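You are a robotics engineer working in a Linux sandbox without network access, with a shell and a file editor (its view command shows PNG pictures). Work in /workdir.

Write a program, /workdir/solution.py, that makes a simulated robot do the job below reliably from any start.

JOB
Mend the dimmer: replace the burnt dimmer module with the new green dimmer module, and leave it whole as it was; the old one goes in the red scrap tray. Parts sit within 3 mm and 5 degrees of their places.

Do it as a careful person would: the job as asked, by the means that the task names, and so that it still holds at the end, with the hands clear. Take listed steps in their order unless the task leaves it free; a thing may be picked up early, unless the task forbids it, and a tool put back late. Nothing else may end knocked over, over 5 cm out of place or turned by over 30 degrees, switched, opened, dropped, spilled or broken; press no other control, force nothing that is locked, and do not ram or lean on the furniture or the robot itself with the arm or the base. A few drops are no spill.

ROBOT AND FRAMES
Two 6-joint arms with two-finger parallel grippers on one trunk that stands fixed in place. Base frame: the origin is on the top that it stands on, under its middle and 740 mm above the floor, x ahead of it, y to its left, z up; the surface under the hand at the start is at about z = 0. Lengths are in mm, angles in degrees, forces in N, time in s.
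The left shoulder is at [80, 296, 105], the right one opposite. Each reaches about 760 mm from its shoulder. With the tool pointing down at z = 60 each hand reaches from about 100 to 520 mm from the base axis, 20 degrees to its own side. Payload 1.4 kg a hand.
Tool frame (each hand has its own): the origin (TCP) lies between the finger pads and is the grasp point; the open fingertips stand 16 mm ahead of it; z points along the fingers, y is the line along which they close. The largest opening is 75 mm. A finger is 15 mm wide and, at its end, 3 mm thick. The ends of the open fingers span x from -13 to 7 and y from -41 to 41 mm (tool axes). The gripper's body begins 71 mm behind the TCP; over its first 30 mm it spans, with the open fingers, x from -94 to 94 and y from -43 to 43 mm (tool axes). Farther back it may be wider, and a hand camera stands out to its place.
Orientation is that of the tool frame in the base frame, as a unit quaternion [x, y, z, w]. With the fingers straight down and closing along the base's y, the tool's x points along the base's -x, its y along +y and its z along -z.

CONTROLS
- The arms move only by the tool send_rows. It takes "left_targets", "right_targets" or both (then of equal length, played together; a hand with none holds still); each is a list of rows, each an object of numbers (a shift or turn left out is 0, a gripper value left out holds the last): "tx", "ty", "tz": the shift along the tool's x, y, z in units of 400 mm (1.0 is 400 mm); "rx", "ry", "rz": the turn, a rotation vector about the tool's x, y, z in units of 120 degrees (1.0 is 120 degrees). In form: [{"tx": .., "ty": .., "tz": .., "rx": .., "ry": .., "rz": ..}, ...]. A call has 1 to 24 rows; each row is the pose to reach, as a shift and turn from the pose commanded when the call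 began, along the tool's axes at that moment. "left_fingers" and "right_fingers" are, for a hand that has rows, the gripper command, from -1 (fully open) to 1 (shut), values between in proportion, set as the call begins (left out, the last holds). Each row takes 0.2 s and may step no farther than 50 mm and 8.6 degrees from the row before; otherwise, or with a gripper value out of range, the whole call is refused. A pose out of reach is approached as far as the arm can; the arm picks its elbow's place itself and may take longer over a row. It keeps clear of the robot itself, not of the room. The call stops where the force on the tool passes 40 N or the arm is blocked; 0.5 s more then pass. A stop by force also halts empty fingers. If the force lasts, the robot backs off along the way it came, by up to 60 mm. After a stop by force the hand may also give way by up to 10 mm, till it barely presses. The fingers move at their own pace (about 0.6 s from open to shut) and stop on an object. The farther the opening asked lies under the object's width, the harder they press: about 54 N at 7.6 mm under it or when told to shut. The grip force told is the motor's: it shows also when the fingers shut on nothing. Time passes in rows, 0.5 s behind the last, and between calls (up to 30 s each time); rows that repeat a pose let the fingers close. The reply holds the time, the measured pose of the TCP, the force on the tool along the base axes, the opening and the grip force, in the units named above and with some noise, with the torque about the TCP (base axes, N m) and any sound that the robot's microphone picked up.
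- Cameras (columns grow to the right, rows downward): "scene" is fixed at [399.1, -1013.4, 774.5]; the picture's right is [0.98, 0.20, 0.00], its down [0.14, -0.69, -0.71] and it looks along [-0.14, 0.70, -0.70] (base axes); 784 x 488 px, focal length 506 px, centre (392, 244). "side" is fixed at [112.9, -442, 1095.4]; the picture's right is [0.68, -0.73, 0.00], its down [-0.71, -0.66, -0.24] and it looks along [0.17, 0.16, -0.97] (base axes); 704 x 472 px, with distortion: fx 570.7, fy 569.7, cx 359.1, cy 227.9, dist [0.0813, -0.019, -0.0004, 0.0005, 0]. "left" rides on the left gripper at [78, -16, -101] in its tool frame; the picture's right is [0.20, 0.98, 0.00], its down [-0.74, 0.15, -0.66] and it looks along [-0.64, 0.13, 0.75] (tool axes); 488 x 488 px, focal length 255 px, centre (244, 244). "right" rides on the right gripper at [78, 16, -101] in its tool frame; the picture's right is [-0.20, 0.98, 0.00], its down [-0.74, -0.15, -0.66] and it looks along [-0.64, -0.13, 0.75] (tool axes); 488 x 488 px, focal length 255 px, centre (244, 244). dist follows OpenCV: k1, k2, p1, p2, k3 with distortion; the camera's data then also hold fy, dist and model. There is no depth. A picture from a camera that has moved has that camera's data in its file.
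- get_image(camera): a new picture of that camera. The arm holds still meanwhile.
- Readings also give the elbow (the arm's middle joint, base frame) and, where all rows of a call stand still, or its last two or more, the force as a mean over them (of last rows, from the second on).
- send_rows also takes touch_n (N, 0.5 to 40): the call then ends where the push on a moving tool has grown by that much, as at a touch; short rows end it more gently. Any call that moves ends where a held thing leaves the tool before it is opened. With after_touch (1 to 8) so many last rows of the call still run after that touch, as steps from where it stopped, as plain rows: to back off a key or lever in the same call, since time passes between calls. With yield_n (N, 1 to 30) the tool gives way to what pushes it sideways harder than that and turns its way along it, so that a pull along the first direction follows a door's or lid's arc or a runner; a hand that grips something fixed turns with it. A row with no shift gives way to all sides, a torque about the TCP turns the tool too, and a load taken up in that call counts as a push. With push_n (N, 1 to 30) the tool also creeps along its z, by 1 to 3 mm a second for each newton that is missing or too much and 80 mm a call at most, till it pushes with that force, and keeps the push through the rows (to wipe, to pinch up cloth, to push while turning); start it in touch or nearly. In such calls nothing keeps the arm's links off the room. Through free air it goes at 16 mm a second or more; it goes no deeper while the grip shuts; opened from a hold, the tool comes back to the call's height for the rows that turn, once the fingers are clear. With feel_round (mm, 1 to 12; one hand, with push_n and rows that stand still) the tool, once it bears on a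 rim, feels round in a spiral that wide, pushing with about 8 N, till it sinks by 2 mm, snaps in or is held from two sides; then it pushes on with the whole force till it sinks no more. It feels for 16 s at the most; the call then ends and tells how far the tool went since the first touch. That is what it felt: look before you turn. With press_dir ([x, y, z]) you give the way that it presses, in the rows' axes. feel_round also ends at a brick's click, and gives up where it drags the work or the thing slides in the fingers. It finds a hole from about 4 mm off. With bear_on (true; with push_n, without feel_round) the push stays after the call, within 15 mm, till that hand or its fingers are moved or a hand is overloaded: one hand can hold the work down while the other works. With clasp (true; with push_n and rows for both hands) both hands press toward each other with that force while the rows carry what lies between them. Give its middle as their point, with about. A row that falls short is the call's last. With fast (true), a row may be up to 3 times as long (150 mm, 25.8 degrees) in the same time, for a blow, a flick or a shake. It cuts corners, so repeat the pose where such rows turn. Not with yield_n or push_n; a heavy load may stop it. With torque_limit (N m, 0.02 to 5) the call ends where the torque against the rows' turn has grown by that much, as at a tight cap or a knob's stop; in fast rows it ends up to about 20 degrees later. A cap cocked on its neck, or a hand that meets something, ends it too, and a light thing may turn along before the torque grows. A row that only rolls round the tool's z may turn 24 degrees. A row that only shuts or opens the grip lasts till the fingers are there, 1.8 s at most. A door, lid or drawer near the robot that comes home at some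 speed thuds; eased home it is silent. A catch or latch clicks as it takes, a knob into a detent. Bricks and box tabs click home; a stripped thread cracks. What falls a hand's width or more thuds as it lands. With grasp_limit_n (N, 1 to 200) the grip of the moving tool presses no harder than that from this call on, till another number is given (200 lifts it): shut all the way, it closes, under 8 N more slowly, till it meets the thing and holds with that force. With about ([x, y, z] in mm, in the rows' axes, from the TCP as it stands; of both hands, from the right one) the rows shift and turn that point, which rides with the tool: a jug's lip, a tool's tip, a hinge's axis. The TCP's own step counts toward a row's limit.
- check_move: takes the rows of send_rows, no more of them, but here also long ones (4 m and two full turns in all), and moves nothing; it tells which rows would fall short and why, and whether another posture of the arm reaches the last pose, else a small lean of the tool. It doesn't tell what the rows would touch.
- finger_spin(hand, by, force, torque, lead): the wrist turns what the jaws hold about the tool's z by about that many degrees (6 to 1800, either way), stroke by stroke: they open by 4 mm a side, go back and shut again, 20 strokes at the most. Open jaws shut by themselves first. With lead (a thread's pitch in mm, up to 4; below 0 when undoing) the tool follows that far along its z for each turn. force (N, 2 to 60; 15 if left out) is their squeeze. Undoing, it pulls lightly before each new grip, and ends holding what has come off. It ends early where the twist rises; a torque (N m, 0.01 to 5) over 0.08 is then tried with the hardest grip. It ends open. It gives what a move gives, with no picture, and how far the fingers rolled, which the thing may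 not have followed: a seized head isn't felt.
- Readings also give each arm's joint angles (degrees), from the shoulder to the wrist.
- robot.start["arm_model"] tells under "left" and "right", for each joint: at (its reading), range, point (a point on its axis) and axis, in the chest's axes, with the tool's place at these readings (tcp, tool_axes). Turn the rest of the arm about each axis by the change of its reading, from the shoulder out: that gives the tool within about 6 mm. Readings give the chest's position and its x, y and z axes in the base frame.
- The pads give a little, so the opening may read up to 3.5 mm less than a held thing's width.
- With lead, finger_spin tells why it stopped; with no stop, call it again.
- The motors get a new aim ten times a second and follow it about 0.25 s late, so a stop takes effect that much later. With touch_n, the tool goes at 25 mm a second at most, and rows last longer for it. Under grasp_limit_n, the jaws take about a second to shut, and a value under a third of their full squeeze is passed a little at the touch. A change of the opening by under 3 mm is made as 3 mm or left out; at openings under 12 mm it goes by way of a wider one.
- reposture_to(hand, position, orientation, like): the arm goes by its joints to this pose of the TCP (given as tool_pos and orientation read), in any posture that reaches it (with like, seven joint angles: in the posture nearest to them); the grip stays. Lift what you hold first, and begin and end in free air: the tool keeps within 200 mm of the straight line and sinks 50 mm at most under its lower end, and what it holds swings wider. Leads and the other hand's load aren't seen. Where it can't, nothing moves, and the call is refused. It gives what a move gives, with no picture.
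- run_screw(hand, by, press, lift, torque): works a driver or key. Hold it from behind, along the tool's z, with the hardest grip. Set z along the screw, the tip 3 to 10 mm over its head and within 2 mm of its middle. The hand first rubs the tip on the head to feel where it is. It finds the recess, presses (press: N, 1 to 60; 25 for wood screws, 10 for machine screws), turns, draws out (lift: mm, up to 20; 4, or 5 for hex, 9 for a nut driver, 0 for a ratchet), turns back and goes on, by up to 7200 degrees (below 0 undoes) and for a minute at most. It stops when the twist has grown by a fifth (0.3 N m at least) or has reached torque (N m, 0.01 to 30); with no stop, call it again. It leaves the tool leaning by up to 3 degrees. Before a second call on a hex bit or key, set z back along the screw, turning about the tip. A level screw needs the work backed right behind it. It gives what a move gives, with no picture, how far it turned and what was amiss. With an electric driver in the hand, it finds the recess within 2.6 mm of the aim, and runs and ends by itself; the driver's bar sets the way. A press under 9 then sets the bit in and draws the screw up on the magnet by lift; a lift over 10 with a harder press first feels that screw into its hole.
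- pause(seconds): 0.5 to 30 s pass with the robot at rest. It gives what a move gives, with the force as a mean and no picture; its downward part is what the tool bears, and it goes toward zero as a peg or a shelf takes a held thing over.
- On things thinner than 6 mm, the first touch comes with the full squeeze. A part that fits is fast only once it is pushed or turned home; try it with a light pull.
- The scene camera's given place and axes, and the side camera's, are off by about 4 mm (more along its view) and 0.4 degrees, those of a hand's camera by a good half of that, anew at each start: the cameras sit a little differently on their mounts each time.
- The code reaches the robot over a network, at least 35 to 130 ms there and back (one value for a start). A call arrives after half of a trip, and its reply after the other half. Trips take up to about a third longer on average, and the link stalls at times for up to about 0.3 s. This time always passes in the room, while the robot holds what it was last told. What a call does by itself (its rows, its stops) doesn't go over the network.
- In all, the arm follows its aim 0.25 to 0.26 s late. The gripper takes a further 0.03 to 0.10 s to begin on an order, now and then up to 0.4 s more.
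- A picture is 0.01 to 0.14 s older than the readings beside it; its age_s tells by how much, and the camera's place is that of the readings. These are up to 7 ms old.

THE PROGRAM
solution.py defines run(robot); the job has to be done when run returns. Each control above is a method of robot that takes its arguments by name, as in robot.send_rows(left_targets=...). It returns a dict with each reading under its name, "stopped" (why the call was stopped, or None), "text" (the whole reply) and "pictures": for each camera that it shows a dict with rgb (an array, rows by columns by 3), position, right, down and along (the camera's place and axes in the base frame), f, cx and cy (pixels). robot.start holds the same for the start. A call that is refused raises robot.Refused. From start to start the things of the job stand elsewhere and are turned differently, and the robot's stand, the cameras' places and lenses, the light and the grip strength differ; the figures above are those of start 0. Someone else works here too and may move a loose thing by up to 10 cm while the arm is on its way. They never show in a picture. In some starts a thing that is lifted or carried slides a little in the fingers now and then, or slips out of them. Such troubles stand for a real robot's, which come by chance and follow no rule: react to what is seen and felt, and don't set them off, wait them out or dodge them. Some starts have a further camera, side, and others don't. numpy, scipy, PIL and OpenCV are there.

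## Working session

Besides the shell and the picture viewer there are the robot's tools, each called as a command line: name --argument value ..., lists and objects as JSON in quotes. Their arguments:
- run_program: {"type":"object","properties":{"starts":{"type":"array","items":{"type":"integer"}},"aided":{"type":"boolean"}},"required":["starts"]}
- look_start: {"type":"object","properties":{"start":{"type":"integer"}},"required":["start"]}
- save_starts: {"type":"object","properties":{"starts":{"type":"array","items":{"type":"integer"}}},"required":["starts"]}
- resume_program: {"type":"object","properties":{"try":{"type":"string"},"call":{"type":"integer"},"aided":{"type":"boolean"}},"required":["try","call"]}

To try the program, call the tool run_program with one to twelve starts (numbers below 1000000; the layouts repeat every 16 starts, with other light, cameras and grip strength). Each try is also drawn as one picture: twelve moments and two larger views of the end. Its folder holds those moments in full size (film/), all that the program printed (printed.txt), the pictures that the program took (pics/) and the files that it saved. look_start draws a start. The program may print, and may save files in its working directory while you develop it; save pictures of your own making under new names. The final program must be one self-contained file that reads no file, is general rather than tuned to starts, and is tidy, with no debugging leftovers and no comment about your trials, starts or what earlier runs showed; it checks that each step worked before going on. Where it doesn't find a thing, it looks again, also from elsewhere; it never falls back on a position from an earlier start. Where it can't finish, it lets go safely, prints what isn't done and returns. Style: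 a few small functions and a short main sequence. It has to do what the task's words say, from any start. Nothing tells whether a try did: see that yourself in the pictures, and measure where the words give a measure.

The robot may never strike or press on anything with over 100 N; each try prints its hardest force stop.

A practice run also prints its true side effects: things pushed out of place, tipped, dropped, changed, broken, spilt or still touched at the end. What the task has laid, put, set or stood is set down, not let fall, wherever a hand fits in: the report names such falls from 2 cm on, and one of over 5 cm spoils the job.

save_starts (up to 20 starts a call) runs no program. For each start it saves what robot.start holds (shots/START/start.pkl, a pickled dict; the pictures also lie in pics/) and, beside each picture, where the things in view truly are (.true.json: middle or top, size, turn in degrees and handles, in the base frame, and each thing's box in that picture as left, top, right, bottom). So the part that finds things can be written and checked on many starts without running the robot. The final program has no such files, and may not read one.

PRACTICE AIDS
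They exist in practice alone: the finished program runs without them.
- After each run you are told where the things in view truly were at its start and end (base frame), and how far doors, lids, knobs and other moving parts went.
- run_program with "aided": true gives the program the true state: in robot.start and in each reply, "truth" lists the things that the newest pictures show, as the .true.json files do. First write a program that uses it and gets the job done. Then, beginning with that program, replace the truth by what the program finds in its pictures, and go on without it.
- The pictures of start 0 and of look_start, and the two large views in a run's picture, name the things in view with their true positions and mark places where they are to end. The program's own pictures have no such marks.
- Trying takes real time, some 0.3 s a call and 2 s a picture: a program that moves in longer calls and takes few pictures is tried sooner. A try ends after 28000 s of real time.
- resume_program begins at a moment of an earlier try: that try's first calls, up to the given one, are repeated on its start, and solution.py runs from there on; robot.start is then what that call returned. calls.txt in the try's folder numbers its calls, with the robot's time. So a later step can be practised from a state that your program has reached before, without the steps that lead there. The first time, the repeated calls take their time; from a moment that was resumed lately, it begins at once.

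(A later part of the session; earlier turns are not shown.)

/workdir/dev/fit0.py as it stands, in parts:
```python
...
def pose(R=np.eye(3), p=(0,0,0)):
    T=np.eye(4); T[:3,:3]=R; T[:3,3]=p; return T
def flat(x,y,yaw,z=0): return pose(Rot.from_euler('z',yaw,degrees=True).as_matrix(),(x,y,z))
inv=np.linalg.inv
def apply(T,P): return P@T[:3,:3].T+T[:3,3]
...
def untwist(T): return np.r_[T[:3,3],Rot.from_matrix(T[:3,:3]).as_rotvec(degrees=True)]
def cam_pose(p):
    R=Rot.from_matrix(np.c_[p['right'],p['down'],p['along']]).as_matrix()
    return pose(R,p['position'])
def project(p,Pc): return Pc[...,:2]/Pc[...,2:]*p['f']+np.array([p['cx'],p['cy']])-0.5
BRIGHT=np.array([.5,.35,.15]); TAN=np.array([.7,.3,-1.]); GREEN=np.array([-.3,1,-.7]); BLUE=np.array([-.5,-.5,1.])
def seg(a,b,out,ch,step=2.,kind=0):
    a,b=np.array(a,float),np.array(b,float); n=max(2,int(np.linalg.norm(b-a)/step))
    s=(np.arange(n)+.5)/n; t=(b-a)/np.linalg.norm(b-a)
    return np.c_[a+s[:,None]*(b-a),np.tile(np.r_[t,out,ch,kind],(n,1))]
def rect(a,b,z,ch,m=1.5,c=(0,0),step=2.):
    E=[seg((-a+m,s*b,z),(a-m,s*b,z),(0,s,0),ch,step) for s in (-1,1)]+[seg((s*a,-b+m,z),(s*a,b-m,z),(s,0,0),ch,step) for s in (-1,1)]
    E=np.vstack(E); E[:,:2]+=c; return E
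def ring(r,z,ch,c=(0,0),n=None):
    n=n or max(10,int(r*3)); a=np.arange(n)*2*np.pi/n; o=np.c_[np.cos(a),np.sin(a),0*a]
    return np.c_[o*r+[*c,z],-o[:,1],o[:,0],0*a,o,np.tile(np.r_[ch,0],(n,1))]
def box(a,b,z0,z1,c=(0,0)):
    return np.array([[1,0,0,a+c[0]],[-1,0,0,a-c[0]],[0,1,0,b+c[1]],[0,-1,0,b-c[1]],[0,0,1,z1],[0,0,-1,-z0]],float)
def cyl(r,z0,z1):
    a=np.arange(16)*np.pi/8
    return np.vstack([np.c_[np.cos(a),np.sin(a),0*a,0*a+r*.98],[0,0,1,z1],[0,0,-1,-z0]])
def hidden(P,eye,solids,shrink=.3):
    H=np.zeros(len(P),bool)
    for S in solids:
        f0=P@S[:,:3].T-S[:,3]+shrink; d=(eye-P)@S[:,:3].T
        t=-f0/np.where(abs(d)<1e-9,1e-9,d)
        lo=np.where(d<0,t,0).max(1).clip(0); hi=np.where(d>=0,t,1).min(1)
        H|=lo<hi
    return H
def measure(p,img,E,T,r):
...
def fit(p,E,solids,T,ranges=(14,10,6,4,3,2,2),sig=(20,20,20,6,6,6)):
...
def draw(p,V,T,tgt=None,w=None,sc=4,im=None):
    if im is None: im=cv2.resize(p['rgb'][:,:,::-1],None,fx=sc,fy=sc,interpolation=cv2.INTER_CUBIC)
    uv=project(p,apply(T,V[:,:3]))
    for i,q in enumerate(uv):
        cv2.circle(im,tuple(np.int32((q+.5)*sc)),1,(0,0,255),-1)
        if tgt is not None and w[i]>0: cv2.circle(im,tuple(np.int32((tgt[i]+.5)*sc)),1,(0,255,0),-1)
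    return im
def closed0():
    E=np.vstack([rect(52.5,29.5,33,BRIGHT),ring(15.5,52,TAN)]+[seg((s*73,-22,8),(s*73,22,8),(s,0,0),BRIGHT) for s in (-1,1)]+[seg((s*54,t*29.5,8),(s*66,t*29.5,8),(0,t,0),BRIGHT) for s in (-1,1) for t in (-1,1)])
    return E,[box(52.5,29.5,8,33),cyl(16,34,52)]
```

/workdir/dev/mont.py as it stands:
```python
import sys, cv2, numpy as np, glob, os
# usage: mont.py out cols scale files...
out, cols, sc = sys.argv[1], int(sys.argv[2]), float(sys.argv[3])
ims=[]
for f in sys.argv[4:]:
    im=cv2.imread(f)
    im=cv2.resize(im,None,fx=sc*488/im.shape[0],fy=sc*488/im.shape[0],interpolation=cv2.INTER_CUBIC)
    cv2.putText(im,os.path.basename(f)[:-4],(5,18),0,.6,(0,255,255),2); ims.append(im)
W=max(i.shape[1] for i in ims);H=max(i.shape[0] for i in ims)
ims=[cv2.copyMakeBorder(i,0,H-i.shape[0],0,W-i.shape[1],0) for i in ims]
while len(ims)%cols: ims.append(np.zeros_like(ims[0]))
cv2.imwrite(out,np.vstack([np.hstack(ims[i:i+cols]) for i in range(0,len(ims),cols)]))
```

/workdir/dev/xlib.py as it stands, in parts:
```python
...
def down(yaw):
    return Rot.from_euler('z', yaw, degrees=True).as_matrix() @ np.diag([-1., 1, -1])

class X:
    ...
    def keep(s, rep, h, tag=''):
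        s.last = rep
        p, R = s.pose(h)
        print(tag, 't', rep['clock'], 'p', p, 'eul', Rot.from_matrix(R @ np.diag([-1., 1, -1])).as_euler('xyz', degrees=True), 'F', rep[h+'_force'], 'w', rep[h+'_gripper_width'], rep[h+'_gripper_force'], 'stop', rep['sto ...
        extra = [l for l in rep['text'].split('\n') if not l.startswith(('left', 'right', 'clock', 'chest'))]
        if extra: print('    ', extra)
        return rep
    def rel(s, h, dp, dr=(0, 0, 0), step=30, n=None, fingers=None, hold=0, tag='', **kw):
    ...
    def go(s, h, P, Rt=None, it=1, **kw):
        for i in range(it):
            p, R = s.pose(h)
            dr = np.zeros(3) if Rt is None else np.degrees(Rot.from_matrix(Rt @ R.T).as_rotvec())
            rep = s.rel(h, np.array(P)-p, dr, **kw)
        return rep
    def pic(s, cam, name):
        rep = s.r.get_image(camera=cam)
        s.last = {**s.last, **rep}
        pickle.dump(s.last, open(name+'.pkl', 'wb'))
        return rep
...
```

```bash
cd /workdir; cat > dev/kin0.py <<'EOF'
SHOULDER={'left':np.array([60.,300,105]),'right':np.array([60.,-300,105])}
def rz(a): return Rot.from_euler('z',a,degrees=True).as_matrix()
def lean(az,tilt,spin): return rz(az)@Rot.from_euler('y',tilt,degrees=True).as_matrix()@rz(spin)@np.diag([-1.,1,-1])
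def ik(h,T):
    R,p=T[:3,:3],T[:3,3]; W=p-R@[44,0,166.3]; d=W-SHOULDER[h]
    az=np.arctan2(d[1],d[0]); u=np.array([np.cos(az),np.sin(az),0]); Z=np.array([0,0,1.]); n=np.cross(Z,u)
    psi=np.arctan2(R[:,2]@u,R[2,2])%(2*np.pi); side=np.arcsin(R[:,2]@n)
    k=np.sin(psi)*u+np.cos(psi)*Z; x0=np.cos(psi)*u-np.sin(psi)*Z
    roll=np.arctan2(np.cross(x0,R[:,0])@R[:,2],x0@R[:,0])
    S=SHOULDER[h]+20*u; P=W-74*k; r,z=(P-S)@u,(P-S)[2]; L=np.hypot(r,z)
    c=(L*L-264**2-252.25**2)/(2*264*252.25); bend=np.arccos(np.clip(c,-1,1))
    q2=np.arctan2(r,z)-np.arctan2(252.25*np.sin(bend),264+252.25*np.cos(bend))
    E=S+264*(np.sin(q2)*u+np.cos(q2)*Z)
    q=np.degrees([az,q2,bend,psi-q2-bend,side,roll])+[0,0,13.76,-13.76,0,0]
    return q,L,(S,E,P,W,W-62*x0)
def hand_balls(h,w):
    s=1 if h=='right' else -1; B=[]
    for y in (-1,1):
        B+=[(-3,y*(w/2+1),11,6),(-8,y*(w/2+2),-5,11),(-8,y*(w/2+5),-25,13),(-28,y*(w/2+5),-25,13),(-8,y*(w/2+10),-50,17),(-38,y*(w/2+10),-50,17),(-70,y*(w/2+10),-55,17)]
        B+=[(x,y*max(28,w/2+14),-78,20) for x in (-12,-44,-76)]
    B+=[(-44,0,z,34) for z in (-90,-125,-160)]+[(84,16*s,-106,20),(50,11*s,-112,10),(20,7*s,-118,10)]
    return np.array(B,float)
def balls(h,T,w):
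    B=hand_balls(h,w); B[:,:3]=apply(T,B[:,:3]); q,L,(S,E,P,W,M)=ik(h,T)
    A=[np.r_[S+(E-S)*t,42] for t in np.linspace(0,1,6)]+[np.r_[E+(P-E)*t,42] for t in np.linspace(.2,1,5)]+[np.r_[M,35]]
    return np.vstack([B,A])
def gap(A,B): return (np.linalg.norm(A[:,None,:3]-B[None,:,:3],axis=2)-A[:,None,3]-B[None,:,3]).min()
def slack(h,T):
    q,L,_=ik(h,T)
    return min(88-abs(q[3]),88-abs(q[4]),118-abs(q[5]),q[1]+88,118-q[1],175-q[2],(516-L)/2)
EOF
cat > dev/t4.py <<'EOF'
import sys,pickle; sys.path.insert(0,'dev')
from fit0 import *
exec(open('dev/kin0.py').read())
np.set_printoptions(precision=1, suppress=True, linewidth=160)
for s in (0,8):
  d=pickle.load(open(f'shots/{s}/start.pkl','rb'))
  for h in ('left','right'):
    print(ik(h,pose(Rot.from_quat(d[h+'_orientation']).as_matrix(),d[h+'_tool_pos']))[:2],d[h+'_joint angles'])
D=flat(248,-112,76)
Wk=[balls('right',D@pose(lean(0,0,0),(x,0,z)),75) for x in (0,30) for z in (35,55,90)]
res=[]
for az in range(-90,91,15):
  for tilt in (20,30,40,50,60):
    for spin in range(-180,180,30):
        R=lean(az,tilt,spin); T=D@pose(R,np.array([63,0,8])-R@[-3,0,16]); B=balls('left',T,0)
        res.append((min(gap(B,w) for w in Wk),slack('left',T),(B[:,2]-B[:,3])[B[:,3]>12].min(),az,tilt,spin))
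res=[r for r in res if r[1]>8 and r[2]>12]
for t in (20,30,40,50,60):
  for r in sorted([r for r in res if r[4]==t],reverse=True)[:5]: print(np.array(r))
EOF
python3 dev/t4.py
```

```text
(array([-11.2,   3.7, 102.5,  73.4,  -0.7, -10.9]), np.float64(369.20522832299446)) [11.2, 3.7, 0.0, 102.5, 73.4, 89.3, 11.0]
(array([-62.1,  21.9,  80.1,  77.5,  -0.3, -61.7]), np.float64(432.28764418938516)) [-62.0, 21.8, 0.0, 80.1, 77.5, 90.3, -61.8]
(array([-11.8,  25.3,  70.6,  85.4,  -0.7, -11.6]), np.float64(454.15956990895796)) [11.9, 25.4, 0.0, 70.4, 85.5, 89.3, 11.7]
(array([ 0.5, 25.9, 73.2, 82.9,  0.5,  0.6]), np.float64(448.475703231479)) [0.5, 26.0, 0.0, 73.0, 83.0, 89.4, 0.6]
[-28.8  25.5  25.3  90.   20.   30. ]
[-32.3  36.7  27.8  15.   20.  -60. ]
[-32.9  22.1  27.8  60.   20.   60. ]
[-33.6   8.5  25.3  75.   20.   30. ]
[-33.8  23.5  25.3   0.   20.  -30. ]
[-21.9  22.3  22.1  60.   30.   60. ]
[-22.4  17.1  18.4 -45.   30.   30. ]
[-23.9  39.5  22.1  75.   30.   60. ]
[-25.   25.1  18.4   0.   30.  -30. ]
[-26.    9.3  18.4  75.   30.   30. ]
[-17.6  19.5  15.6  30.   40.  -60. ]
[-21.2  52.9  15.6   0.   40.  -60. ]
[-22.4  51.7  23.2  15.   40.  -90. ]
[-22.7  39.   15.6  75.   40.   60. ]
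[-23.3  33.2  23.2  45.   40.  -90. ]
[ -3.3  43.3  17.5  15.   50.  -90. ]
[ -5.3  33.5  17.5  30.   50.  -90. ]
[-18.8  44.1  17.5   0.   50.  -90. ]
[-19.6  27.5  17.5  45.   50.  -90. ]
[-23.2  19.7  17.5  30.   50.   90. ]
[ -14.2   37.3   13.9   15.    60.  -120. ]
[ -14.7   28.    13.9   30.    60.  -120. ]
[ -23.2   21.4   13.9   60.    60.  -120. ]
[ -24.5   22.5   13.9   45.    60.  -120. ]
[ -27.5   29.2   13.9  -15.    60.  -120. ]
```

```bash
cd /workdir; cat > dev/t4.py <<'EOF'
import sys,pickle; sys.path.insert(0,'dev')
from fit0 import *
exec(open('dev/kin0.py').read())
np.set_printoptions(precision=1, suppress=True, linewidth=160)
def hb(h,T,w):
    B=hand_balls(h,w); B[:,:3]=apply(T,B[:,:3]); return B
for yaw in (0,180):
  Wk=[hb('right',pose(lean(0,0,yaw),(x,0,z)),72) for x in (0,) for z in (35,55,90)]
  res=[]
  for az in range(-90,91,15):
    for tilt in (10,20,30,40,50,60):
      for spin in range(-180,180,30):
        R=lean(az,tilt,spin); T=pose(R,np.array([63,0,8])-R@[-3,0,16]); B=hb('left',T,0)
        res.append((min(gap(B,w) for w in Wk),(B[:,2]-B[:,3])[B[:,3]>16].min(),az,tilt,spin))
  res=[r for r in res if r[1]>12]
  print('yaw',yaw)
  for t in (10,20,30,40,50,60):
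    print(t,[np.array(r).round().astype(int).tolist() for r in sorted([r for r in res if r[3]==t],reverse=True)[:6]])
EOF
python3 dev/t4.py
```

```text
yaw 0
10 [[-19, 50, -30, 10, 30], [-20, 50, 15, 10, 30], [-22, 54, -75, 10, 90], [-22, 54, 60, 10, -90], [-22, 54, -60, 10, 90], [-22, 54, 75, 10, -90]]
20 [[-16, 43, -30, 20, 60], [-18, 43, 60, 20, -60], [-18, 43, 0, 20, 60], [-19, 50, -75, 20, 90], [-19, 36, 15, 20, 30], [-19, 43, 0, 20, -60]]
30 [[-4, 31, 0, 30, 60], [-5, 31, -15, 30, 60], [-6, 43, 30, 30, -90], [-6, 43, -30, 30, 90], [-6, 43, -45, 30, 90], [-8, 43, -60, 30, 90]]
40 [[9, 18, -15, 40, 60], [8, 35, 30, 40, -90], [8, 35, -30, 40, 90], [7, 18, 0, 40, 60], [6, 18, -30, 40, 60], [6, 18, -45, 40, 60]]
50 [[20, 26, 15, 50, -90], [20, 26, -15, 50, 90], [14, 26, 30, 50, -90], [14, 26, -30, 50, 90], [8, 26, 0, 50, 90], [8, 26, 0, 50, -90]]
60 [[13, 18, 30, 60, -120], [12, 18, 15, 60, -120], [1, 18, 45, 60, -120], [-2, 18, 0, 60, -120], [-9, 18, 60, 60, -120], [-14, 18, -15, 60, -120]]
yaw 180
10 [[-6, 50, 90, 10, -30], [-7, 50, -75, 10, -30], [-7, 50, -60, 10, -30], [-8, 49, -90, 10, 0], [-9, 49, 0, 10, 0], [-9, 49, -75, 10, 0]]
20 [[7, 50, 15, 20, 90], [7, 50, 30, 20, 90], [6, 43, 45, 20, 60], [4, 43, 60, 20, 60], [4, 50, 0, 20, 90], [2, 50, -15, 20, 90]]
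30 [[24, 31, 45, 30, 60], [19, 31, 30, 30, 60], [17, 31, 15, 30, 60], [16, 31, 60, 30, 60], [14, 31, 0, 30, 60], [13, 31, -15, 30, 60]]
40 [[40, 18, 45, 40, 60], [35, 18, 30, 40, 60], [31, 18, 15, 40, 60], [27, 18, 60, 40, 60], [26, 18, 0, 40, 60], [22, 35, 30, 40, 90]]
50 [[38, 26, 60, 50, -90], [36, 26, 45, 50, 90], [35, 26, 30, 50, 90], [33, 26, 45, 50, -90], [30, 26, 15, 50, 90], [29, 26, 30, 50, -90]]
60 [[34, 18, 75, 60, -120], [31, 18, 90, 60, -120], [28, 18, 60, 60, -120], [23, 18, -45, 60, -120], [22, 18, 45, 60, -120], [20, 18, -30, 60, -120]]
```

```bash
cd /workdir; cat >> dev/xlib.py <<'EOF'

def see(x,h,name,E,S,W,ranges=(20,14,10,6,4,3,2,2)):
    p=x.pic(h,name)['pictures'][h]; C=cam_pose(p)
    T=fit(p,E,S,inv(C)@W,ranges=ranges)[0]
    D=C@T; P,R=x.pose(h)
    print('   tool in part', untwist(inv(D)@pose(R,P)@pose(np.diag([-1.,1,-1]))), 'part', untwist(D))
    return D
def goto(x,h,T,**k): return x.go(h,T[:3,3],T[:3,:3],**k)
def short(x):
    t = x.last.get('truth')
    print('      ', ' | '.join(f"{a['name'].replace('dimmer ','')} {np.array(a['centre'])} y{a['yaw']} t{a['tilt']}" for a in t if 'dimmer' in a['name'] and 'centre' in a))
EOF
cat > dev/e3.py <<'EOF'
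def run(robot):
    x = X(robot); h = 'right'; g='left'
    E,S=closed0(); W=flat(313,-82,148)
    x.rel(h,[-60,0,20],step=40)
    x.rel(g,[-100,-60,30],step=40,fingers=1)
    G=lambda z:pose(down(180),(0,0,z))
    goto(x,h,W@G(110),it=2,fingers=-0.3)
    D=see(x,h,'c0',E,S,W)
    R=lean(-10,40,90); H=lambda z:pose(R,np.array([63,0,8+z])-R@[-3,0,16])
    print(ik(g,W@H(0))[0])
    goto(x,h,W@G(130)@pose(p=(-60,0,0)),it=1)
    goto(x,g,W@pose(p=(30,0,0))@H(70),it=2)
    Dl=see(x,g,'c1',E,S,W)
    goto(x,g,Dl@H(25),it=2)
    Dl=see(x,g,'c2',E,S,Dl)
    goto(x,g,Dl@H(10),it=2)
    Dl=see(x,g,'c3',E,S,Dl,(4,3,2,2))
    goto(x,h,D@G(80),it=2)
    D=see(x,h,'c4',E,S,D)
    x.pic('scene','c5'); x.pic('side','c6'); short(x)
EOF
cat dev/xlib.py dev/fit0.py dev/kin0.py dev/e3.py > solution.py
```

```text
(no output)
```

run_program --starts '[12]' --aided true

```text
start 12: the program ran to its end; ended at 20 s after 20 calls; force stops 0; side effects: dim base is still touched; dim cover is still touched; picture: runs/005_start12/film.png
truly, at the start (base frame, mm): dimmer base middle [313.0, -82.0, 6.0], turned -32.0 degrees; green dimmer module middle [258.0, -452.0, 20.0], turned -61.0 degrees; dimmer cover middle [313.0, -82.0, 21.0], turned -32.0 degrees; dimmer knob middle [313.0, -82.0, 43.0], turned -32.0 degrees; red scrap tray top [344.0, 306.0, 4.0], turned -51.0 degrees; scrap tray middle [344.0, 306.0, 15.0], turned -51.0 degrees; masking tape middle [698.0, 290.0, 13.0], turned -6.0 degrees; leaflet middle [591.0, -30.0, 133.0], turned -104.0 degrees; bench bin middle [718.0, 470.0, 30.0], turned -92.0 degrees; bench bin middle [718.0, -530.0, 30.0], turned -88.0 degrees
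truly, at the end (base frame, mm): dimmer base middle [335.0, -98.0, 6.0], turned -34.0 degrees; green dimmer module middle [258.0, -452.0, 20.0], turned -61.0 degrees; dimmer cover middle [335.0, -98.0, 21.0], turned -34.0 degrees; dimmer knob middle [335.0, -98.0, 43.0], turned -34.0 degrees; red scrap tray top [344.0, 306.0, 4.0], turned -51.0 degrees; leaflet middle [591.0, -30.0, 133.0], turned -104.0 degrees; scrap tray middle [344.0, 306.0, 15.0], turned -51.0 degrees
 t 1.0 p [ 339.4 -295.6  140. ] eul [ 0.57  1.49 -0.11] F [2.4, -0.2, 1.0] w 74.9 0.1 stop None []
 t 2.5 p [304.8 234.  145.3] eul [-1.03 -0.12 -0.23] F [1.8, 0.2, -0.2] w 0.0 40.3 stop None []
 t 4.7 p [308.9 -84.9 113. ] eul [  0.02   0.36 -31.91] F [-3.4, -2.0, -0.8] w 49.0 0.0 stop None []
 t 5.6 p [312.9 -82.2 109.4] eul [ -0.22  -0.06 -32.16] F [-1.7, -1.6, -0.2] w 49.0 0.1 stop None []
   tool in part [  -2.04    4.17  112.25   -2.45    2.12 -178.43] part [312.26 -74.12  -2.66   1.51  -2.02 146.28]
[-74.2   11.22 130.73   2.67  20.03  64.24]
 t 7.0 p [ 365.6 -109.5  131. ] eul [  0.87  -0.94 -32.17] F [0.6, -0.2, 0.2] w 49.0 0.1 stop None []
 t 11.7 p [225.3 -21.8  95.1] eul [  39.83   -0.16 -130.64] F [0.7, 0.2, 1.2] w 0.0 39.9 stop None []
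 t 12.5 p [227.3 -24.9  90.7] eul [  40.26    0.33 -132.54] F [-0.1, -0.6, -0.6] w 0.0 39.6 stop None []
   tool in part [115.35 -22.33 102.32  35.4   22.21  79.05] part [ 321.93 -101.22   -6.72   -6.17   -5.85  146.93]
 t 14.0 p [254.7 -58.1  34.1] eul [  41.4     5.4  -133.45] F [-1.1, 1.4, 2.2] w 0.0 39.8 stop None []
 t 14.8 p [259.1 -59.9  34.2] eul [  42.21    6.06 -132.89] F [-0.6, 1.7, 0.1] w 0.0 40.4 stop None []
   tool in part [76.16 -6.3  48.83 31.81 22.39 74.6 ] part [ 329.76 -101.85   -4.17  -12.57   -5.78  149.72]
 t 15.9 p [272.3 -70.1  31.9] eul [  49.79    7.44 -128.05] F [-4.1, 1.6, 6.4] w 0.0 40.4 stop None []
 t 16.8 p [270.6 -70.7  30.6] eul [  50.44    7.02 -128.05] F [-2.3, -0.2, 8.6] w 0.0 40.0 stop None []
   tool in part [60.31 -1.6  43.52 36.62 30.33 78.76] part [ 328.69 -101.5    -4.19  -12.81   -6.82  148.46]
 t 18.2 p [316.  -80.1  71.6] eul [ -0.2    1.85 -33.61] F [4.1, 1.5, 0.4] w 49.0 0.1 stop None []
 t 19.0 p [313.1 -77.4  76.8] eul [  0.85   1.57 -33.23] F [0.6, 0.8, -0.3] w 49.0 0.1 stop None []
   tool in part [   0.48   -6.06   76.28    0.64    9.33 -177.43] part [313.83 -74.2    0.35  -1.1   -9.1  144.12]
       base [335. -98.   6.] y-34.0 t0 | green module [ 258. -452.   20.] y-61.0 t0 | cover [335. -98.  21.] y-34.0 t0 | knob [335. -98.  43.] y-34.0 t0
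```

```bash
cd /workdir; python3 dev/mont.py v/m.png 3 1 $(ls runs/005_start12/pics/*.png | sed -n '5,10p')
```

```text
(no output)
```

View /workdir/v/m.png

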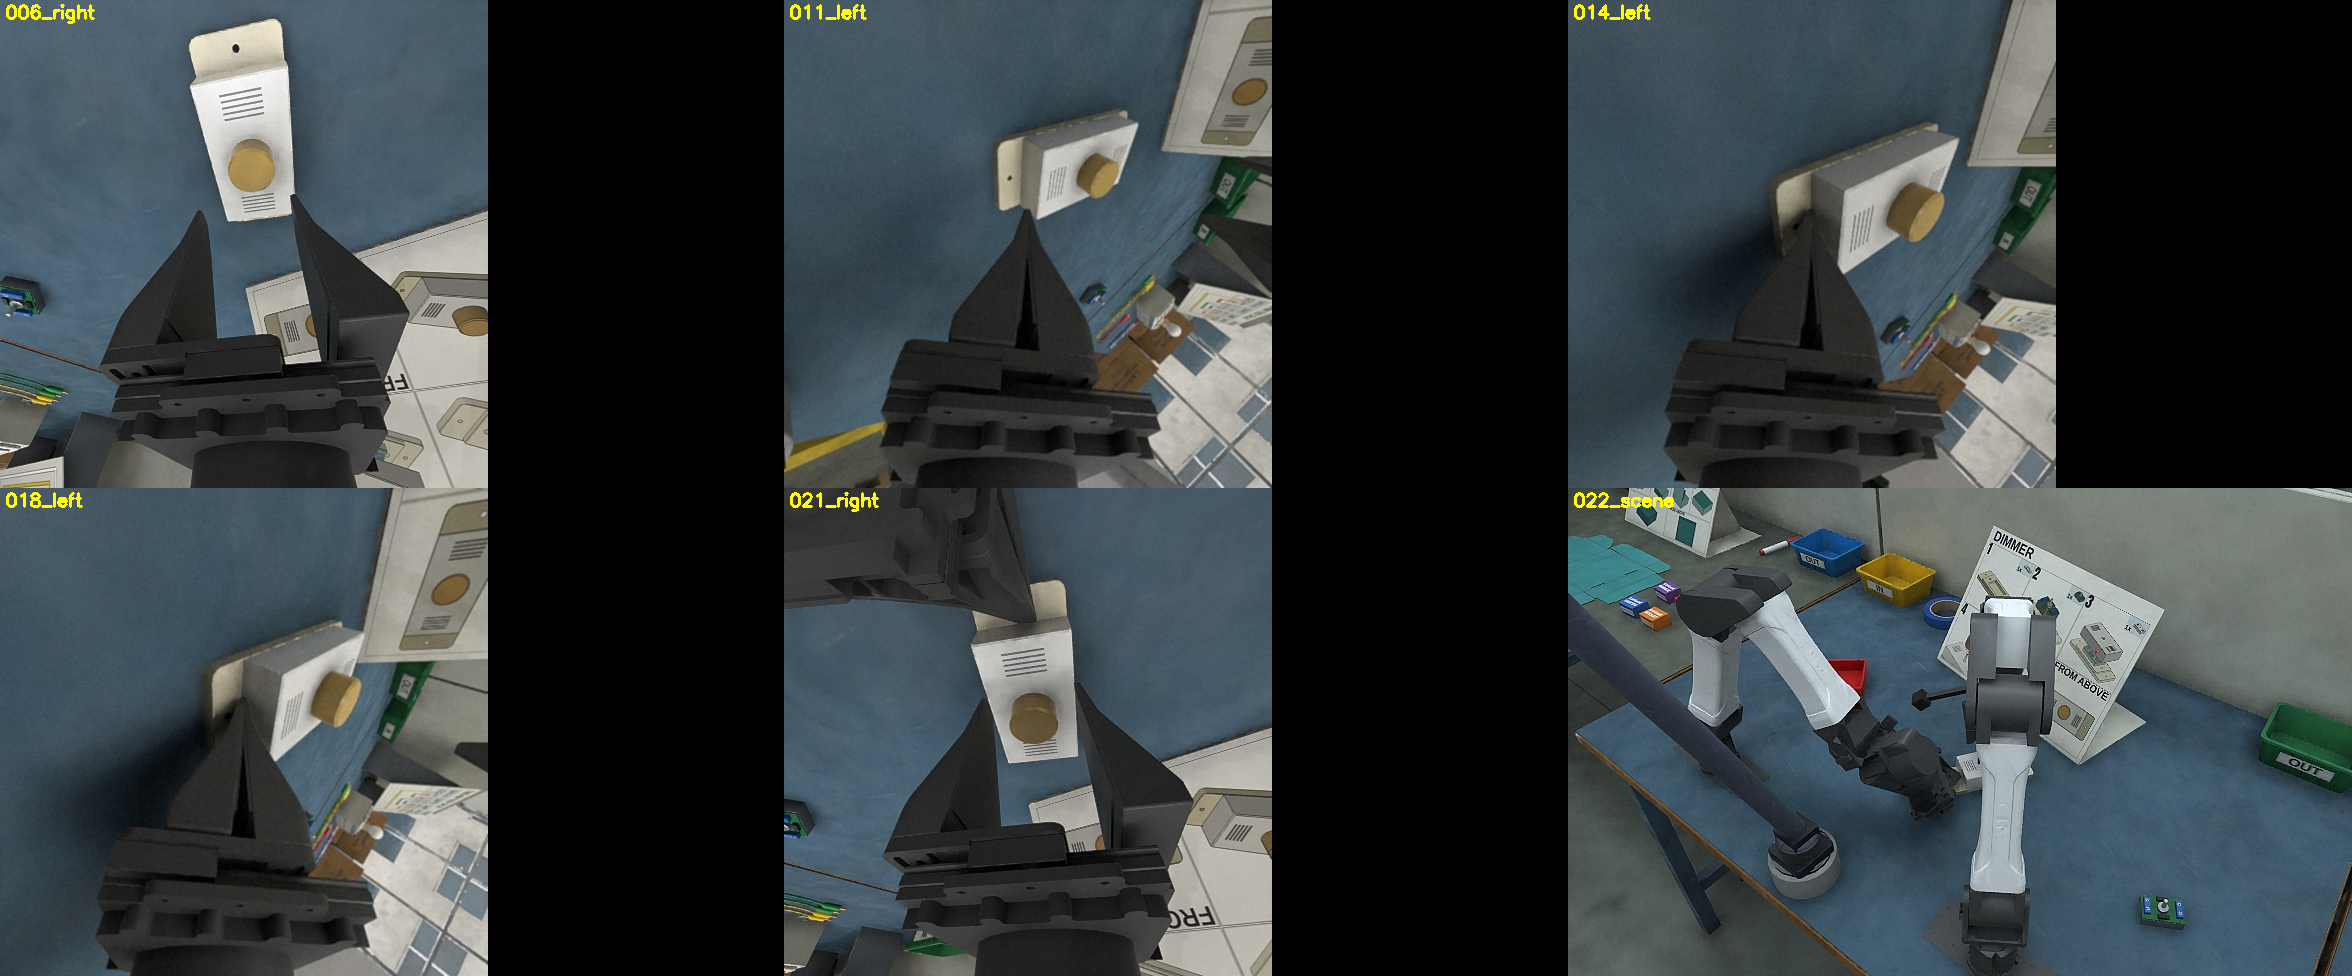

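```bash
cd /workdir; cat >> dev/fit0.py <<'EOF'
def coarse(p,E,solids,T,span=50,turns=(-6,-3,0,3,6)):
    img=cv2.GaussianBlur(p['rgb'].astype('f4'),(0,0),1.8)
    gx=cv2.Sobel(img,-1,1,0)/8; gy=cv2.Sobel(img,-1,0,1)/8
    pad=span+2; gx,gy=[cv2.copyMakeBorder(g,pad,pad,pad,pad,cv2.BORDER_CONSTANT) for g in (gx,gy)]
    best=(-1,T); H,W=img.shape[:2]
    for a in turns:
        Ta=T@flat(0,0,a); V=E[~hidden(E[:,:3],inv(Ta)[:3,3],solids)&(E[:,12]==0)][::2]
        uv,n,_,_=measure(p,img,V,Ta,1); S=0
        for q,m,ch in zip(np.round(uv).astype(int),n,V[:,9:12]):
            if not(0<=q[0]<W and 0<=q[1]<H): continue
            sl=np.s_[q[1]+pad-span:q[1]+pad+span+1:2,q[0]+pad-span:q[0]+pad+span+1:2]
            a_,b_=gx[sl]@ch,gy[sl]@ch
            g=-(a_*m[0]+b_*m[1]); t=abs(a_*m[1]-b_*m[0])
            S=S+(g-t).clip(0)/(4+abs(g))
        i,j=np.unravel_index(S.argmax(),S.shape)
        if S.max()>best[0]:
            c=Ta[:3,3]; c2=c+np.r_[2*j-span,2*i-span,0]*c[2]/p['f']
            r=np.cross(c,c2)/np.linalg.norm(c)/np.linalg.norm(c2)
            best=(S.max(),pose(Rot.from_rotvec(r).as_matrix())@Ta)
    return best[1]
COOL=np.array([0,.2,.8]); WARM=np.array([1.,0,-.8])
def closed0():
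    E=[rect(52.5,29.5,33,COOL),ring(15.5,52,TAN),ring(16,34,TAN)]
    for s in (-1,1):
        E+=[seg((s*73,-22,8),(s*73,22,8),(s,0,0),BRIGHT),seg((-66,s*29.5,0),(66,s*29.5,0),(0,s,0),WARM,4),seg((s*73,-22,0),(s*73,22,0),(s,0,0),WARM,4),ring(2,8,-BRIGHT,(s*63,0))]
        E+=[seg((s*54,t*29.5,8),(s*66,t*29.5,8),(0,t,0),BRIGHT) for t in (-1,1)]
    return np.vstack(E),[box(52.5,29.5,8,33),cyl(16,34,52),box(73,29.5,0,8)]
def track(p,E,S,T,span=50):
    if span: T=coarse(p,E,S,T,span)
    return fit(p,E,S,T,ranges=(6,5,4,3,2,2),sig=(10,10,10,2,2,2))
def rectify(p,T,z,a,b,sc=8):
    X,Y=np.meshgrid(np.arange(-a*sc,a*sc+1)/sc,np.arange(b*sc,-b*sc-1,-1)/sc)
    uv=project(p,apply(T,np.dstack([X,Y,X*0+z]))).astype('f4')
    im=cv2.remap(np.ascontiguousarray(p['rgb'][:,:,::-1]),uv[...,0],uv[...,1],cv2.INTER_CUBIC)
    for x in range(-a//10*10+10,a,10):
        for y in range(-b//10*10+10,b,10): cv2.drawMarker(im,(int((x+a)*sc),int((b-y)*sc)),(0,0,255),cv2.MARKER_CROSS,7)
    return im
EOF
sed -i "s/T=fit(p,E,S,inv(C)@W,ranges=ranges)\[0\]/T,V,_,_,e,w=track(p,E,S,inv(C)@W,span); print('   q',np.mean((w>0)\&(abs(e)<1)).round(2),end='')/; s/def see(x,h,name,E,S,W,ranges=(20,14,10,6,4,3,2,2))/def see(x,h,name,E,S,W,span=50)/" dev/xlib.py
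cat > dev/t2.py <<'EOF'
import sys,pickle,time; sys.path.insert(0,'dev')
from fit0 import *
np.set_printoptions(precision=2, suppress=True, linewidth=160)
E,S=closed0(); out=[]
for n,h,W in (('c0','right',flat(313,-82,148)),('c1','left',flat(313,-82,148)),('c2','left',flat(313,-82,148)),('c4','right',flat(335,-98,146))):
    p=pickle.load(open(f'runs/005_start12/{n}.pkl','rb'))['pictures'][h]
    C=cam_pose(p); t=time.time()
    T,V,tgt,nn,e,w=track(p,E,S,inv(C)@W)
    Ct=W@inv(T)
    print(Ct[:3,3]-C[:3,3],Rot.from_matrix(Ct[:3,:3]@C[:3,:3].T).as_rotvec(degrees=True),np.mean((w>0)&(abs(e)<1)), untwist(C@T),time.time()-t)
    out.append(draw(p,V,T,tgt,w,2)[0:600,300:850])
    if n=='c0': R=rectify(p,T,33,60,35)
cv2.imwrite('v/m.png',np.vstack([np.hstack(out[:2]),np.hstack(out[2:])]))
EOF
python3 dev/t2.py
```

```text
[-3.11 -3.03  0.46] [-1.79 -0.63  1.7 ] 0.8464052287581699 [312.3  -74.12  -2.69   1.46  -2.07 146.28] 0.17411160469055176
[ 8.47  8.73 -2.22] [3.6  0.99 1.31] 0.8733766233766234 [ 302.97 -101.94   14.92   -2.59    4.26  146.62] 0.08519172668457031
[ 6.87 11.94 -0.63] [4.4  1.86 0.64] 0.6033898305084746 [ 307.74 -102.18   13.51   -4.03    4.98  147.25] 0.0920567512512207
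[-2.13 -2.24 -0.6 ] [-2.09 -0.61  1.66] 0.7824561403508772 [333.18 -91.42  -2.78   1.59  -2.41 144.32] 0.08402252197265625
```

View /workdir/v/m.png

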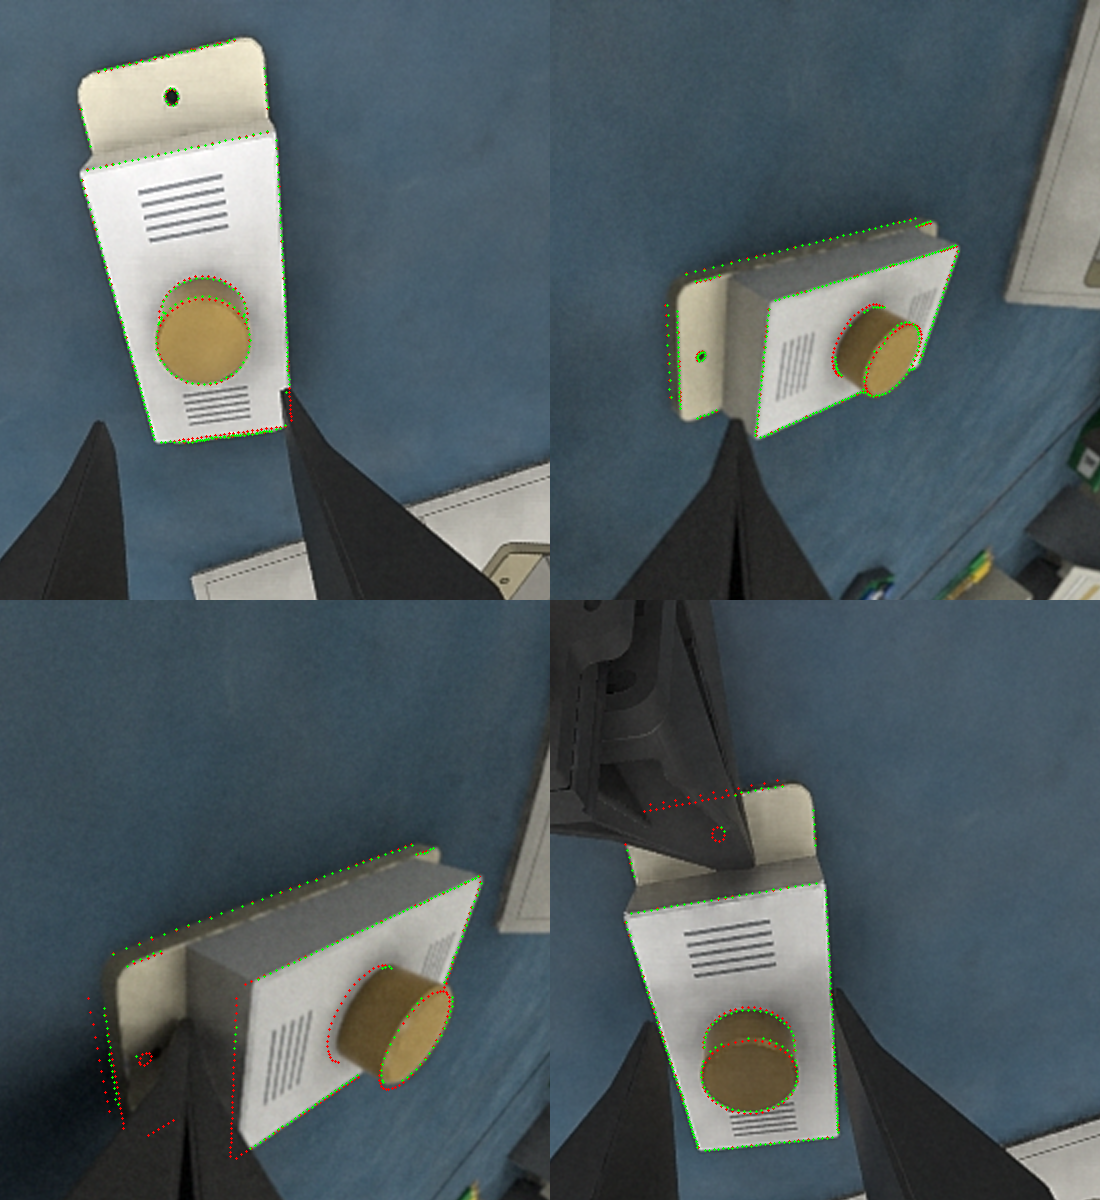

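```bash
cd /workdir; cat runs/005_start12/calls.txt | head -12; cat > dev/e4.py <<'EOF'
def run(robot):
    x = X(robot); h = 'right'; g='left'
    E,S=closed0(); W=flat(313,-82,148)
    G=lambda z:pose(down(180),(0,0,z))
    R=lean(-10,40,90); H=lambda z:pose(R,np.array([63,0,8+z])-R@[-3,0,16])
    Dl=see(x,g,'c1',E,S,W)
    goto(x,g,Dl@H(45),it=1)
    Dl=see(x,g,'c2',E,S,Dl,16)
    goto(x,g,Dl@H(12),it=2,step=10)
    Dl=see(x,g,'c3',E,S,Dl,10)
    goto(x,g,Dl@H(8),it=1,step=10)
    for i in range(8):
        x.rel(g,[0,0,-4],hold=2,step=4)
    Dl=see(x,g,'c3b',E,S,Dl,10); short(x)
    goto(x,h,W@G(100),it=1)
    D=see(x,h,'c4',E,S,W)
    goto(x,h,D@G(70),it=2)
    D=see(x,h,'c5',E,S,D,10)
    goto(x,h,D@G(54),it=2,step=8)
    x.rel(h,[0,0,0],fingers=1,hold=3)
    x.pic(h,'c6');short(x)
EOF
cat dev/xlib.py dev/fit0.py dev/kin0.py dev/e4.py > solution.py
```

```text
1 1.0 s send_rows
2 2.5 s send_rows
3 4.7 s send_rows
4 5.6 s send_rows
5 5.7 s get_image
6 7.0 s send_rows
7 11.7 s send_rows
8 12.5 s send_rows
9 12.7 s get_image
10 14.0 s send_rows
11 14.8 s send_rows
12 15.0 s get_image
```

resume_program --try "005_start12" --call 8 --aided true

```text
start 12: the program ran to its end; ended at 34 s after 25 calls; force stops 0; side effects: dim base is still touched; dim cover is still touched; dim knob is still touched; picture: runs/006_start12/film.png
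truly, at the start (base frame, mm): dimmer base middle [313.0, -82.0, 6.0], turned -32.0 degrees; green dimmer module middle [258.0, -452.0, 20.0], turned -61.0 degrees; dimmer cover middle [313.0, -82.0, 21.0], turned -32.0 degrees; dimmer knob middle [313.0, -82.0, 43.0], turned -32.0 degrees; red scrap tray top [344.0, 306.0, 4.0], turned -51.0 degrees; scrap tray middle [344.0, 306.0, 15.0], turned -51.0 degrees; masking tape middle [698.0, 290.0, 13.0], turned -6.0 degrees; leaflet middle [591.0, -30.0, 133.0], turned -104.0 degrees; bench bin middle [718.0, 470.0, 30.0], turned -92.0 degrees; bench bin middle [718.0, -530.0, 30.0], turned -88.0 degrees
truly, at the end (base frame, mm): dimmer base middle [317.0, -85.0, 6.0], turned -32.0 degrees; green dimmer module middle [258.0, -452.0, 20.0], turned -61.0 degrees; dimmer cover middle [317.0, -85.0, 21.0], turned -32.0 degrees; dimmer knob middle [317.0, -85.0, 43.0], turned -32.0 degrees; red scrap tray top [344.0, 306.0, 4.0], turned -51.0 degrees; leaflet middle [591.0, -30.0, 133.0], turned -104.0 degrees; scrap tray middle [344.0, 306.0, 15.0], turned -51.0 degrees
2 -61.6  50.6] eul [  44.36   -2.89 -133.64] F [-0.5, -0.9, 1.4] w 0.0 40.1 stop None []
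 t 16.1 p [245.1 -56.5  42.3] eul [  43.4    -2.25 -133.56] F [-1.2, -0.5, 1.0] w 0.0 39.7 stop None []
   q 0.85   tool in part [70.05 -3.48 31.87 33.34 27.4  76.01] part [302.64 -99.48  14.41  -2.93   4.58 147.05]
 t 17.2 p [244.  -54.8  38.5] eul [  43.22   -1.57 -133.06] F [0.1, -0.2, 0.9] w 0.0 40.0 stop None []
 t 18.4 p [244.5 -53.3  34.7] eul [  43.03   -1.49 -133.03] F [0.1, -0.8, 0.8] w 0.0 40.3 stop None []
 t 19.7 p [244.8 -54.4  33.4] eul [  43.46   -1.68 -133.06] F [0.4, 1.2, 1.9] w 0.0 39.9 stop None []
 t 20.9 p [245.8 -56.3  33.2] eul [  44.01   -1.78 -132.73] F [-0.6, 0.7, 3.7] w 0.0 39.8 stop None []
 t 22.1 p [247.3 -58.4  32.6] eul [  44.95   -1.9  -132.48] F [-0.6, 1.3, 4.7] w 0.0 39.6 stop None []
 t 23.4 p [248.2 -59.1  32.5] eul [  45.49   -1.95 -132.3 ] F [-1.2, 1.9, 5.9] w 0.0 40.4 stop None []
 t 24.6 p [248.6 -59.   32. ] eul [  46.03   -1.73 -132.11] F [-2.5, 3.1, 7.8] w 0.0 40.6 stop None []
 t 25.9 p [248.2 -59.   31.5] eul [  46.69   -1.33 -131.8 ] F [-3.9, 3.6, 9.7] w 0.0 40.1 stop None []
 t 27.1 p [250.4 -62.3  31.6] eul [  47.99   -1.67 -131.43] F [-3.3, 3.2, 8.7] w 0.0 40.6 stop None []
   q 0.75   tool in part [66.23 -4.57 22.56 36.27 32.34 76.27] part [ 304.02 -103.24   12.48   -2.33    4.99  147.4 ]
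       base [316. -85.   6.] y-32.0 t0 | green module [ 258. -452.   20.] y-61.0 t0 | cover [316. -85.  21.] y-32.0 t0 | knob [316. -85.  43.] y-32.0 t0
 t 28.6 p [313.4 -84.4  95.7] eul [ -1.49   0.65 -31.8 ] F [1.9, 0.9, 1.2] w 49.0 0.2 stop None []
   q 0.77   tool in part [   0.51    4.14   98.25   -1.18    4.57 -178.34] part [315.44 -77.88  -2.4    1.25  -2.35 146.56]
 t 29.6 p [316.2 -77.9  66.9] eul [  1.3    0.86 -32.87] F [1.8, 2.0, 1.7] w 49.0 0.0 stop None []
 t 30.5 p [315.  -80.2  66.4] eul [  1.38   1.37 -33.34] F [1.7, 1.4, 0.5] w 49.0 0.0 stop None []
   q 0.71   tool in part [   3.     -0.06   68.97   -0.11   -0.3  -179.58] part [316.8  -79.76  -2.61   1.39  -2.07 146.22]
 t 31.8 p [318.6 -82.   58.2] eul [  2.06   1.11 -34.06] F [0.1, -0.3, 0.3] w 49.0 0.1 stop None []
 t 32.6 p [318.  -81.3  52.7] eul [  1.63   1.34 -33.95] F [0.2, 0.1, 0.7] w 49.0 0.1 stop None []
 t 34.2 p [317.4 -82.2  52.2] eul [  1.13   1.42 -33.81] F [-0.4, 0.1, 1.6] w 31.0 52.1 stop None []
       base [317. -85.   6.] y-32.0 t0 | green module [ 258. -452.   20.] y-61.0 t0 | cover [317. -85.  21.] y-32.0 t0 | knob [317. -85.  43.] y-32.0 t0
```

```bash
cd /workdir; tail -3 runs/006_start12/calls.txt; cat > dev/e5.py <<'EOF'
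def run(robot):
    x = X(robot); h = 'right'; g='left'
    P,R=x.pose(g)
    rep=x.rel(g,[0,0,0],hold=15,push_n=25,bear_on=True,press_dir=list(R.T@[0,0,-1]))
    x.pic(g,'d0');short(x)
    x.keep(robot.pause(seconds=1),g)
    for i in range(9):
        x.rel(h,[0,0,8],step=4,hold=2); print('         L',x.last['left_tool_pos'],x.last['left_force']); x.pic(h,f'd1{i}'); short(x)
    x.pic(g,'d2');x.pic('scene','d3')
EOF
cat dev/xlib.py dev/fit0.py dev/kin0.py dev/e5.py > solution.py
```

```text
31 32.6 s send_rows
32 34.2 s send_rows
33 34.4 s get_image
```

resume_program --try "006_start12" --call 32 --aided true

```text
start 12: the program ran to its end; ended at 55 s after 23 calls; force stops 0; side effects: dim base is still touched; dim cover is still touched; dim knob is still touched; picture: runs/007_start12/film.png
truly, at the start (base frame, mm): dimmer base middle [313.0, -82.0, 6.0], turned -32.0 degrees; green dimmer module middle [258.0, -452.0, 20.0], turned -61.0 degrees; dimmer cover middle [313.0, -82.0, 21.0], turned -32.0 degrees; dimmer knob middle [313.0, -82.0, 43.0], turned -32.0 degrees; red scrap tray top [344.0, 306.0, 4.0], turned -51.0 degrees; scrap tray middle [344.0, 306.0, 15.0], turned -51.0 degrees; masking tape middle [698.0, 290.0, 13.0], turned -6.0 degrees; leaflet middle [591.0, -30.0, 133.0], turned -104.0 degrees; bench bin middle [718.0, 470.0, 30.0], turned -92.0 degrees; bench bin middle [718.0, -530.0, 30.0], turned -88.0 degrees
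truly, at the end (base frame, mm): dimmer base middle [341.0, -98.0, 6.0], turned -28.0 degrees; green dimmer module middle [258.0, -452.0, 20.0], turned -61.0 degrees; dimmer cover middle [341.0, -98.0, 21.0], turned -28.0 degrees; dimmer knob middle [321.0, -88.0, 102.0], turned -31.0 degrees; burnt dimmer module middle [341.0, -98.0, 24.0], turned -27.0 degrees; red scrap tray top [344.0, 306.0, 4.0], turned -51.0 degrees; leaflet middle [591.0, -30.0, 133.0], turned -104.0 degrees; scrap tray middle [344.0, 306.0, 15.0], turned -51.0 degrees
 | knob [324. -92.  43.] y-33.0 t0
 t 43.1 p [328.  -91.4  54. ] eul [  0.81  -1.07 -34.7 ] F [1.6, -4.7, -4.3] w 31.0 51.7 stop None []
         L [260.2, -72.1, 24.2] [-12.9, 11.1, 23.7]
       base [330. -96.   7.] y-32.0 t1 | green module [ 258. -452.   20.] y-61.0 t0 | cover [330. -95.  22.] y-32.0 t1 | knob [330. -95.  44.] y-33.0 t1
 t 44.7 p [332.2 -92.2  56.5] eul [  0.54  -1.75 -34.45] F [1.8, -3.8, -7.4] w 31.0 52.1 stop None []
         L [263.8, -75.3, 27.2] [-8.3, 7.2, 19.6]
       base [336. -97.  10.] y-30.0 t3 | green module [ 258. -452.   20.] y-61.0 t0 | cover [335. -96.  25.] y-30.0 t3 | knob [334. -96.  47.] y-32.0 t3
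 t 46.2 p [333.3 -91.5  61.3] eul [  0.72  -1.94 -34.45] F [-0.8, -4.0, -10.2] w 31.0 52.2 stop None []
         L [266.0, -76.8, 28.0] [-6.2, 5.6, 18.3]
       base [339. -97.  15.] y-28.0 t7 | green module [ 258. -452.   20.] y-61.0 t0 | cover [337. -96.  29.] y-28.0 t7 | knob [335. -95.  51.] y-32.0 t7
 t 47.9 p [322.6 -87.5  80.9] eul [  0.28   1.41 -34.44] F [-0.6, -0.6, -1.4] w 31.0 51.9 stop None []
     ['heard: pop']
         L [266.8, -77.8, 26.1] [-5.8, 5.3, 17.1]
       base [340. -98.   6.] y-28.0 t0 | green module [ 258. -452.   20.] y-61.0 t0 | cover [340. -98.  21.] y-28.0 t0 | knob [323. -90.  71.] y-31.0 t3
 t 49.5 p [320.6 -86.1  87.5] eul [  0.     1.56 -33.97] F [0.0, 0.5, -1.3] w 31.0 52.7 stop None []
         L [266.8, -77.9, 26.2] [-4.9, 5.7, 16.9]
       base [340. -98.   6.] y-28.0 t0 | green module [ 258. -452.   20.] y-61.0 t0 | cover [340. -98.  21.] y-28.0 t0 | knob [321. -89.  77.] y-31.0 t3
 t 51.0 p [320.4 -86.1  95.8] eul [  0.     1.56 -33.97] F [-0.3, 0.1, -0.9] w 31.0 51.8 stop None []
         L [266.9, -78.0, 26.2] [-5.7, 6.1, 17.0]
       base [341. -98.   6.] y-28.0 t0 | green module [ 258. -452.   20.] y-61.0 t0 | cover [341. -98.  21.] y-28.0 t0 | knob [321. -89.  86.] y-31.0 t3
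 t 52.6 p [320.5 -86.3 104. ] eul [  0.     1.56 -33.97] F [-0.7, -0.1, -0.8] w 31.0 51.9 stop None []
         L [266.9, -78.0, 26.2] [-5.1, 6.2, 17.2]
       base [341. -98.   6.] y-28.0 t0 | green module [ 258. -452.   20.] y-61.0 t0 | cover [341. -98.  21.] y-28.0 t0 | knob [321. -89.  94.] y-31.0 t3
 t 54.2 p [320.8 -86.2 111.4] eul [  0.     1.56 -33.97] F [-0.1, 0.2, -0.3] w 31.0 52.0 stop None []
         L [267.0, -78.1, 26.2] [-5.3, 6.1, 16.8]
       base [341. -98.   6.] y-28.0 t0 | green module [ 258. -452.   20.] y-61.0 t0 | cover [341. -98.  21.] y-28.0 t0 | knob [321. -88. 102.] y-31.0 t3
```

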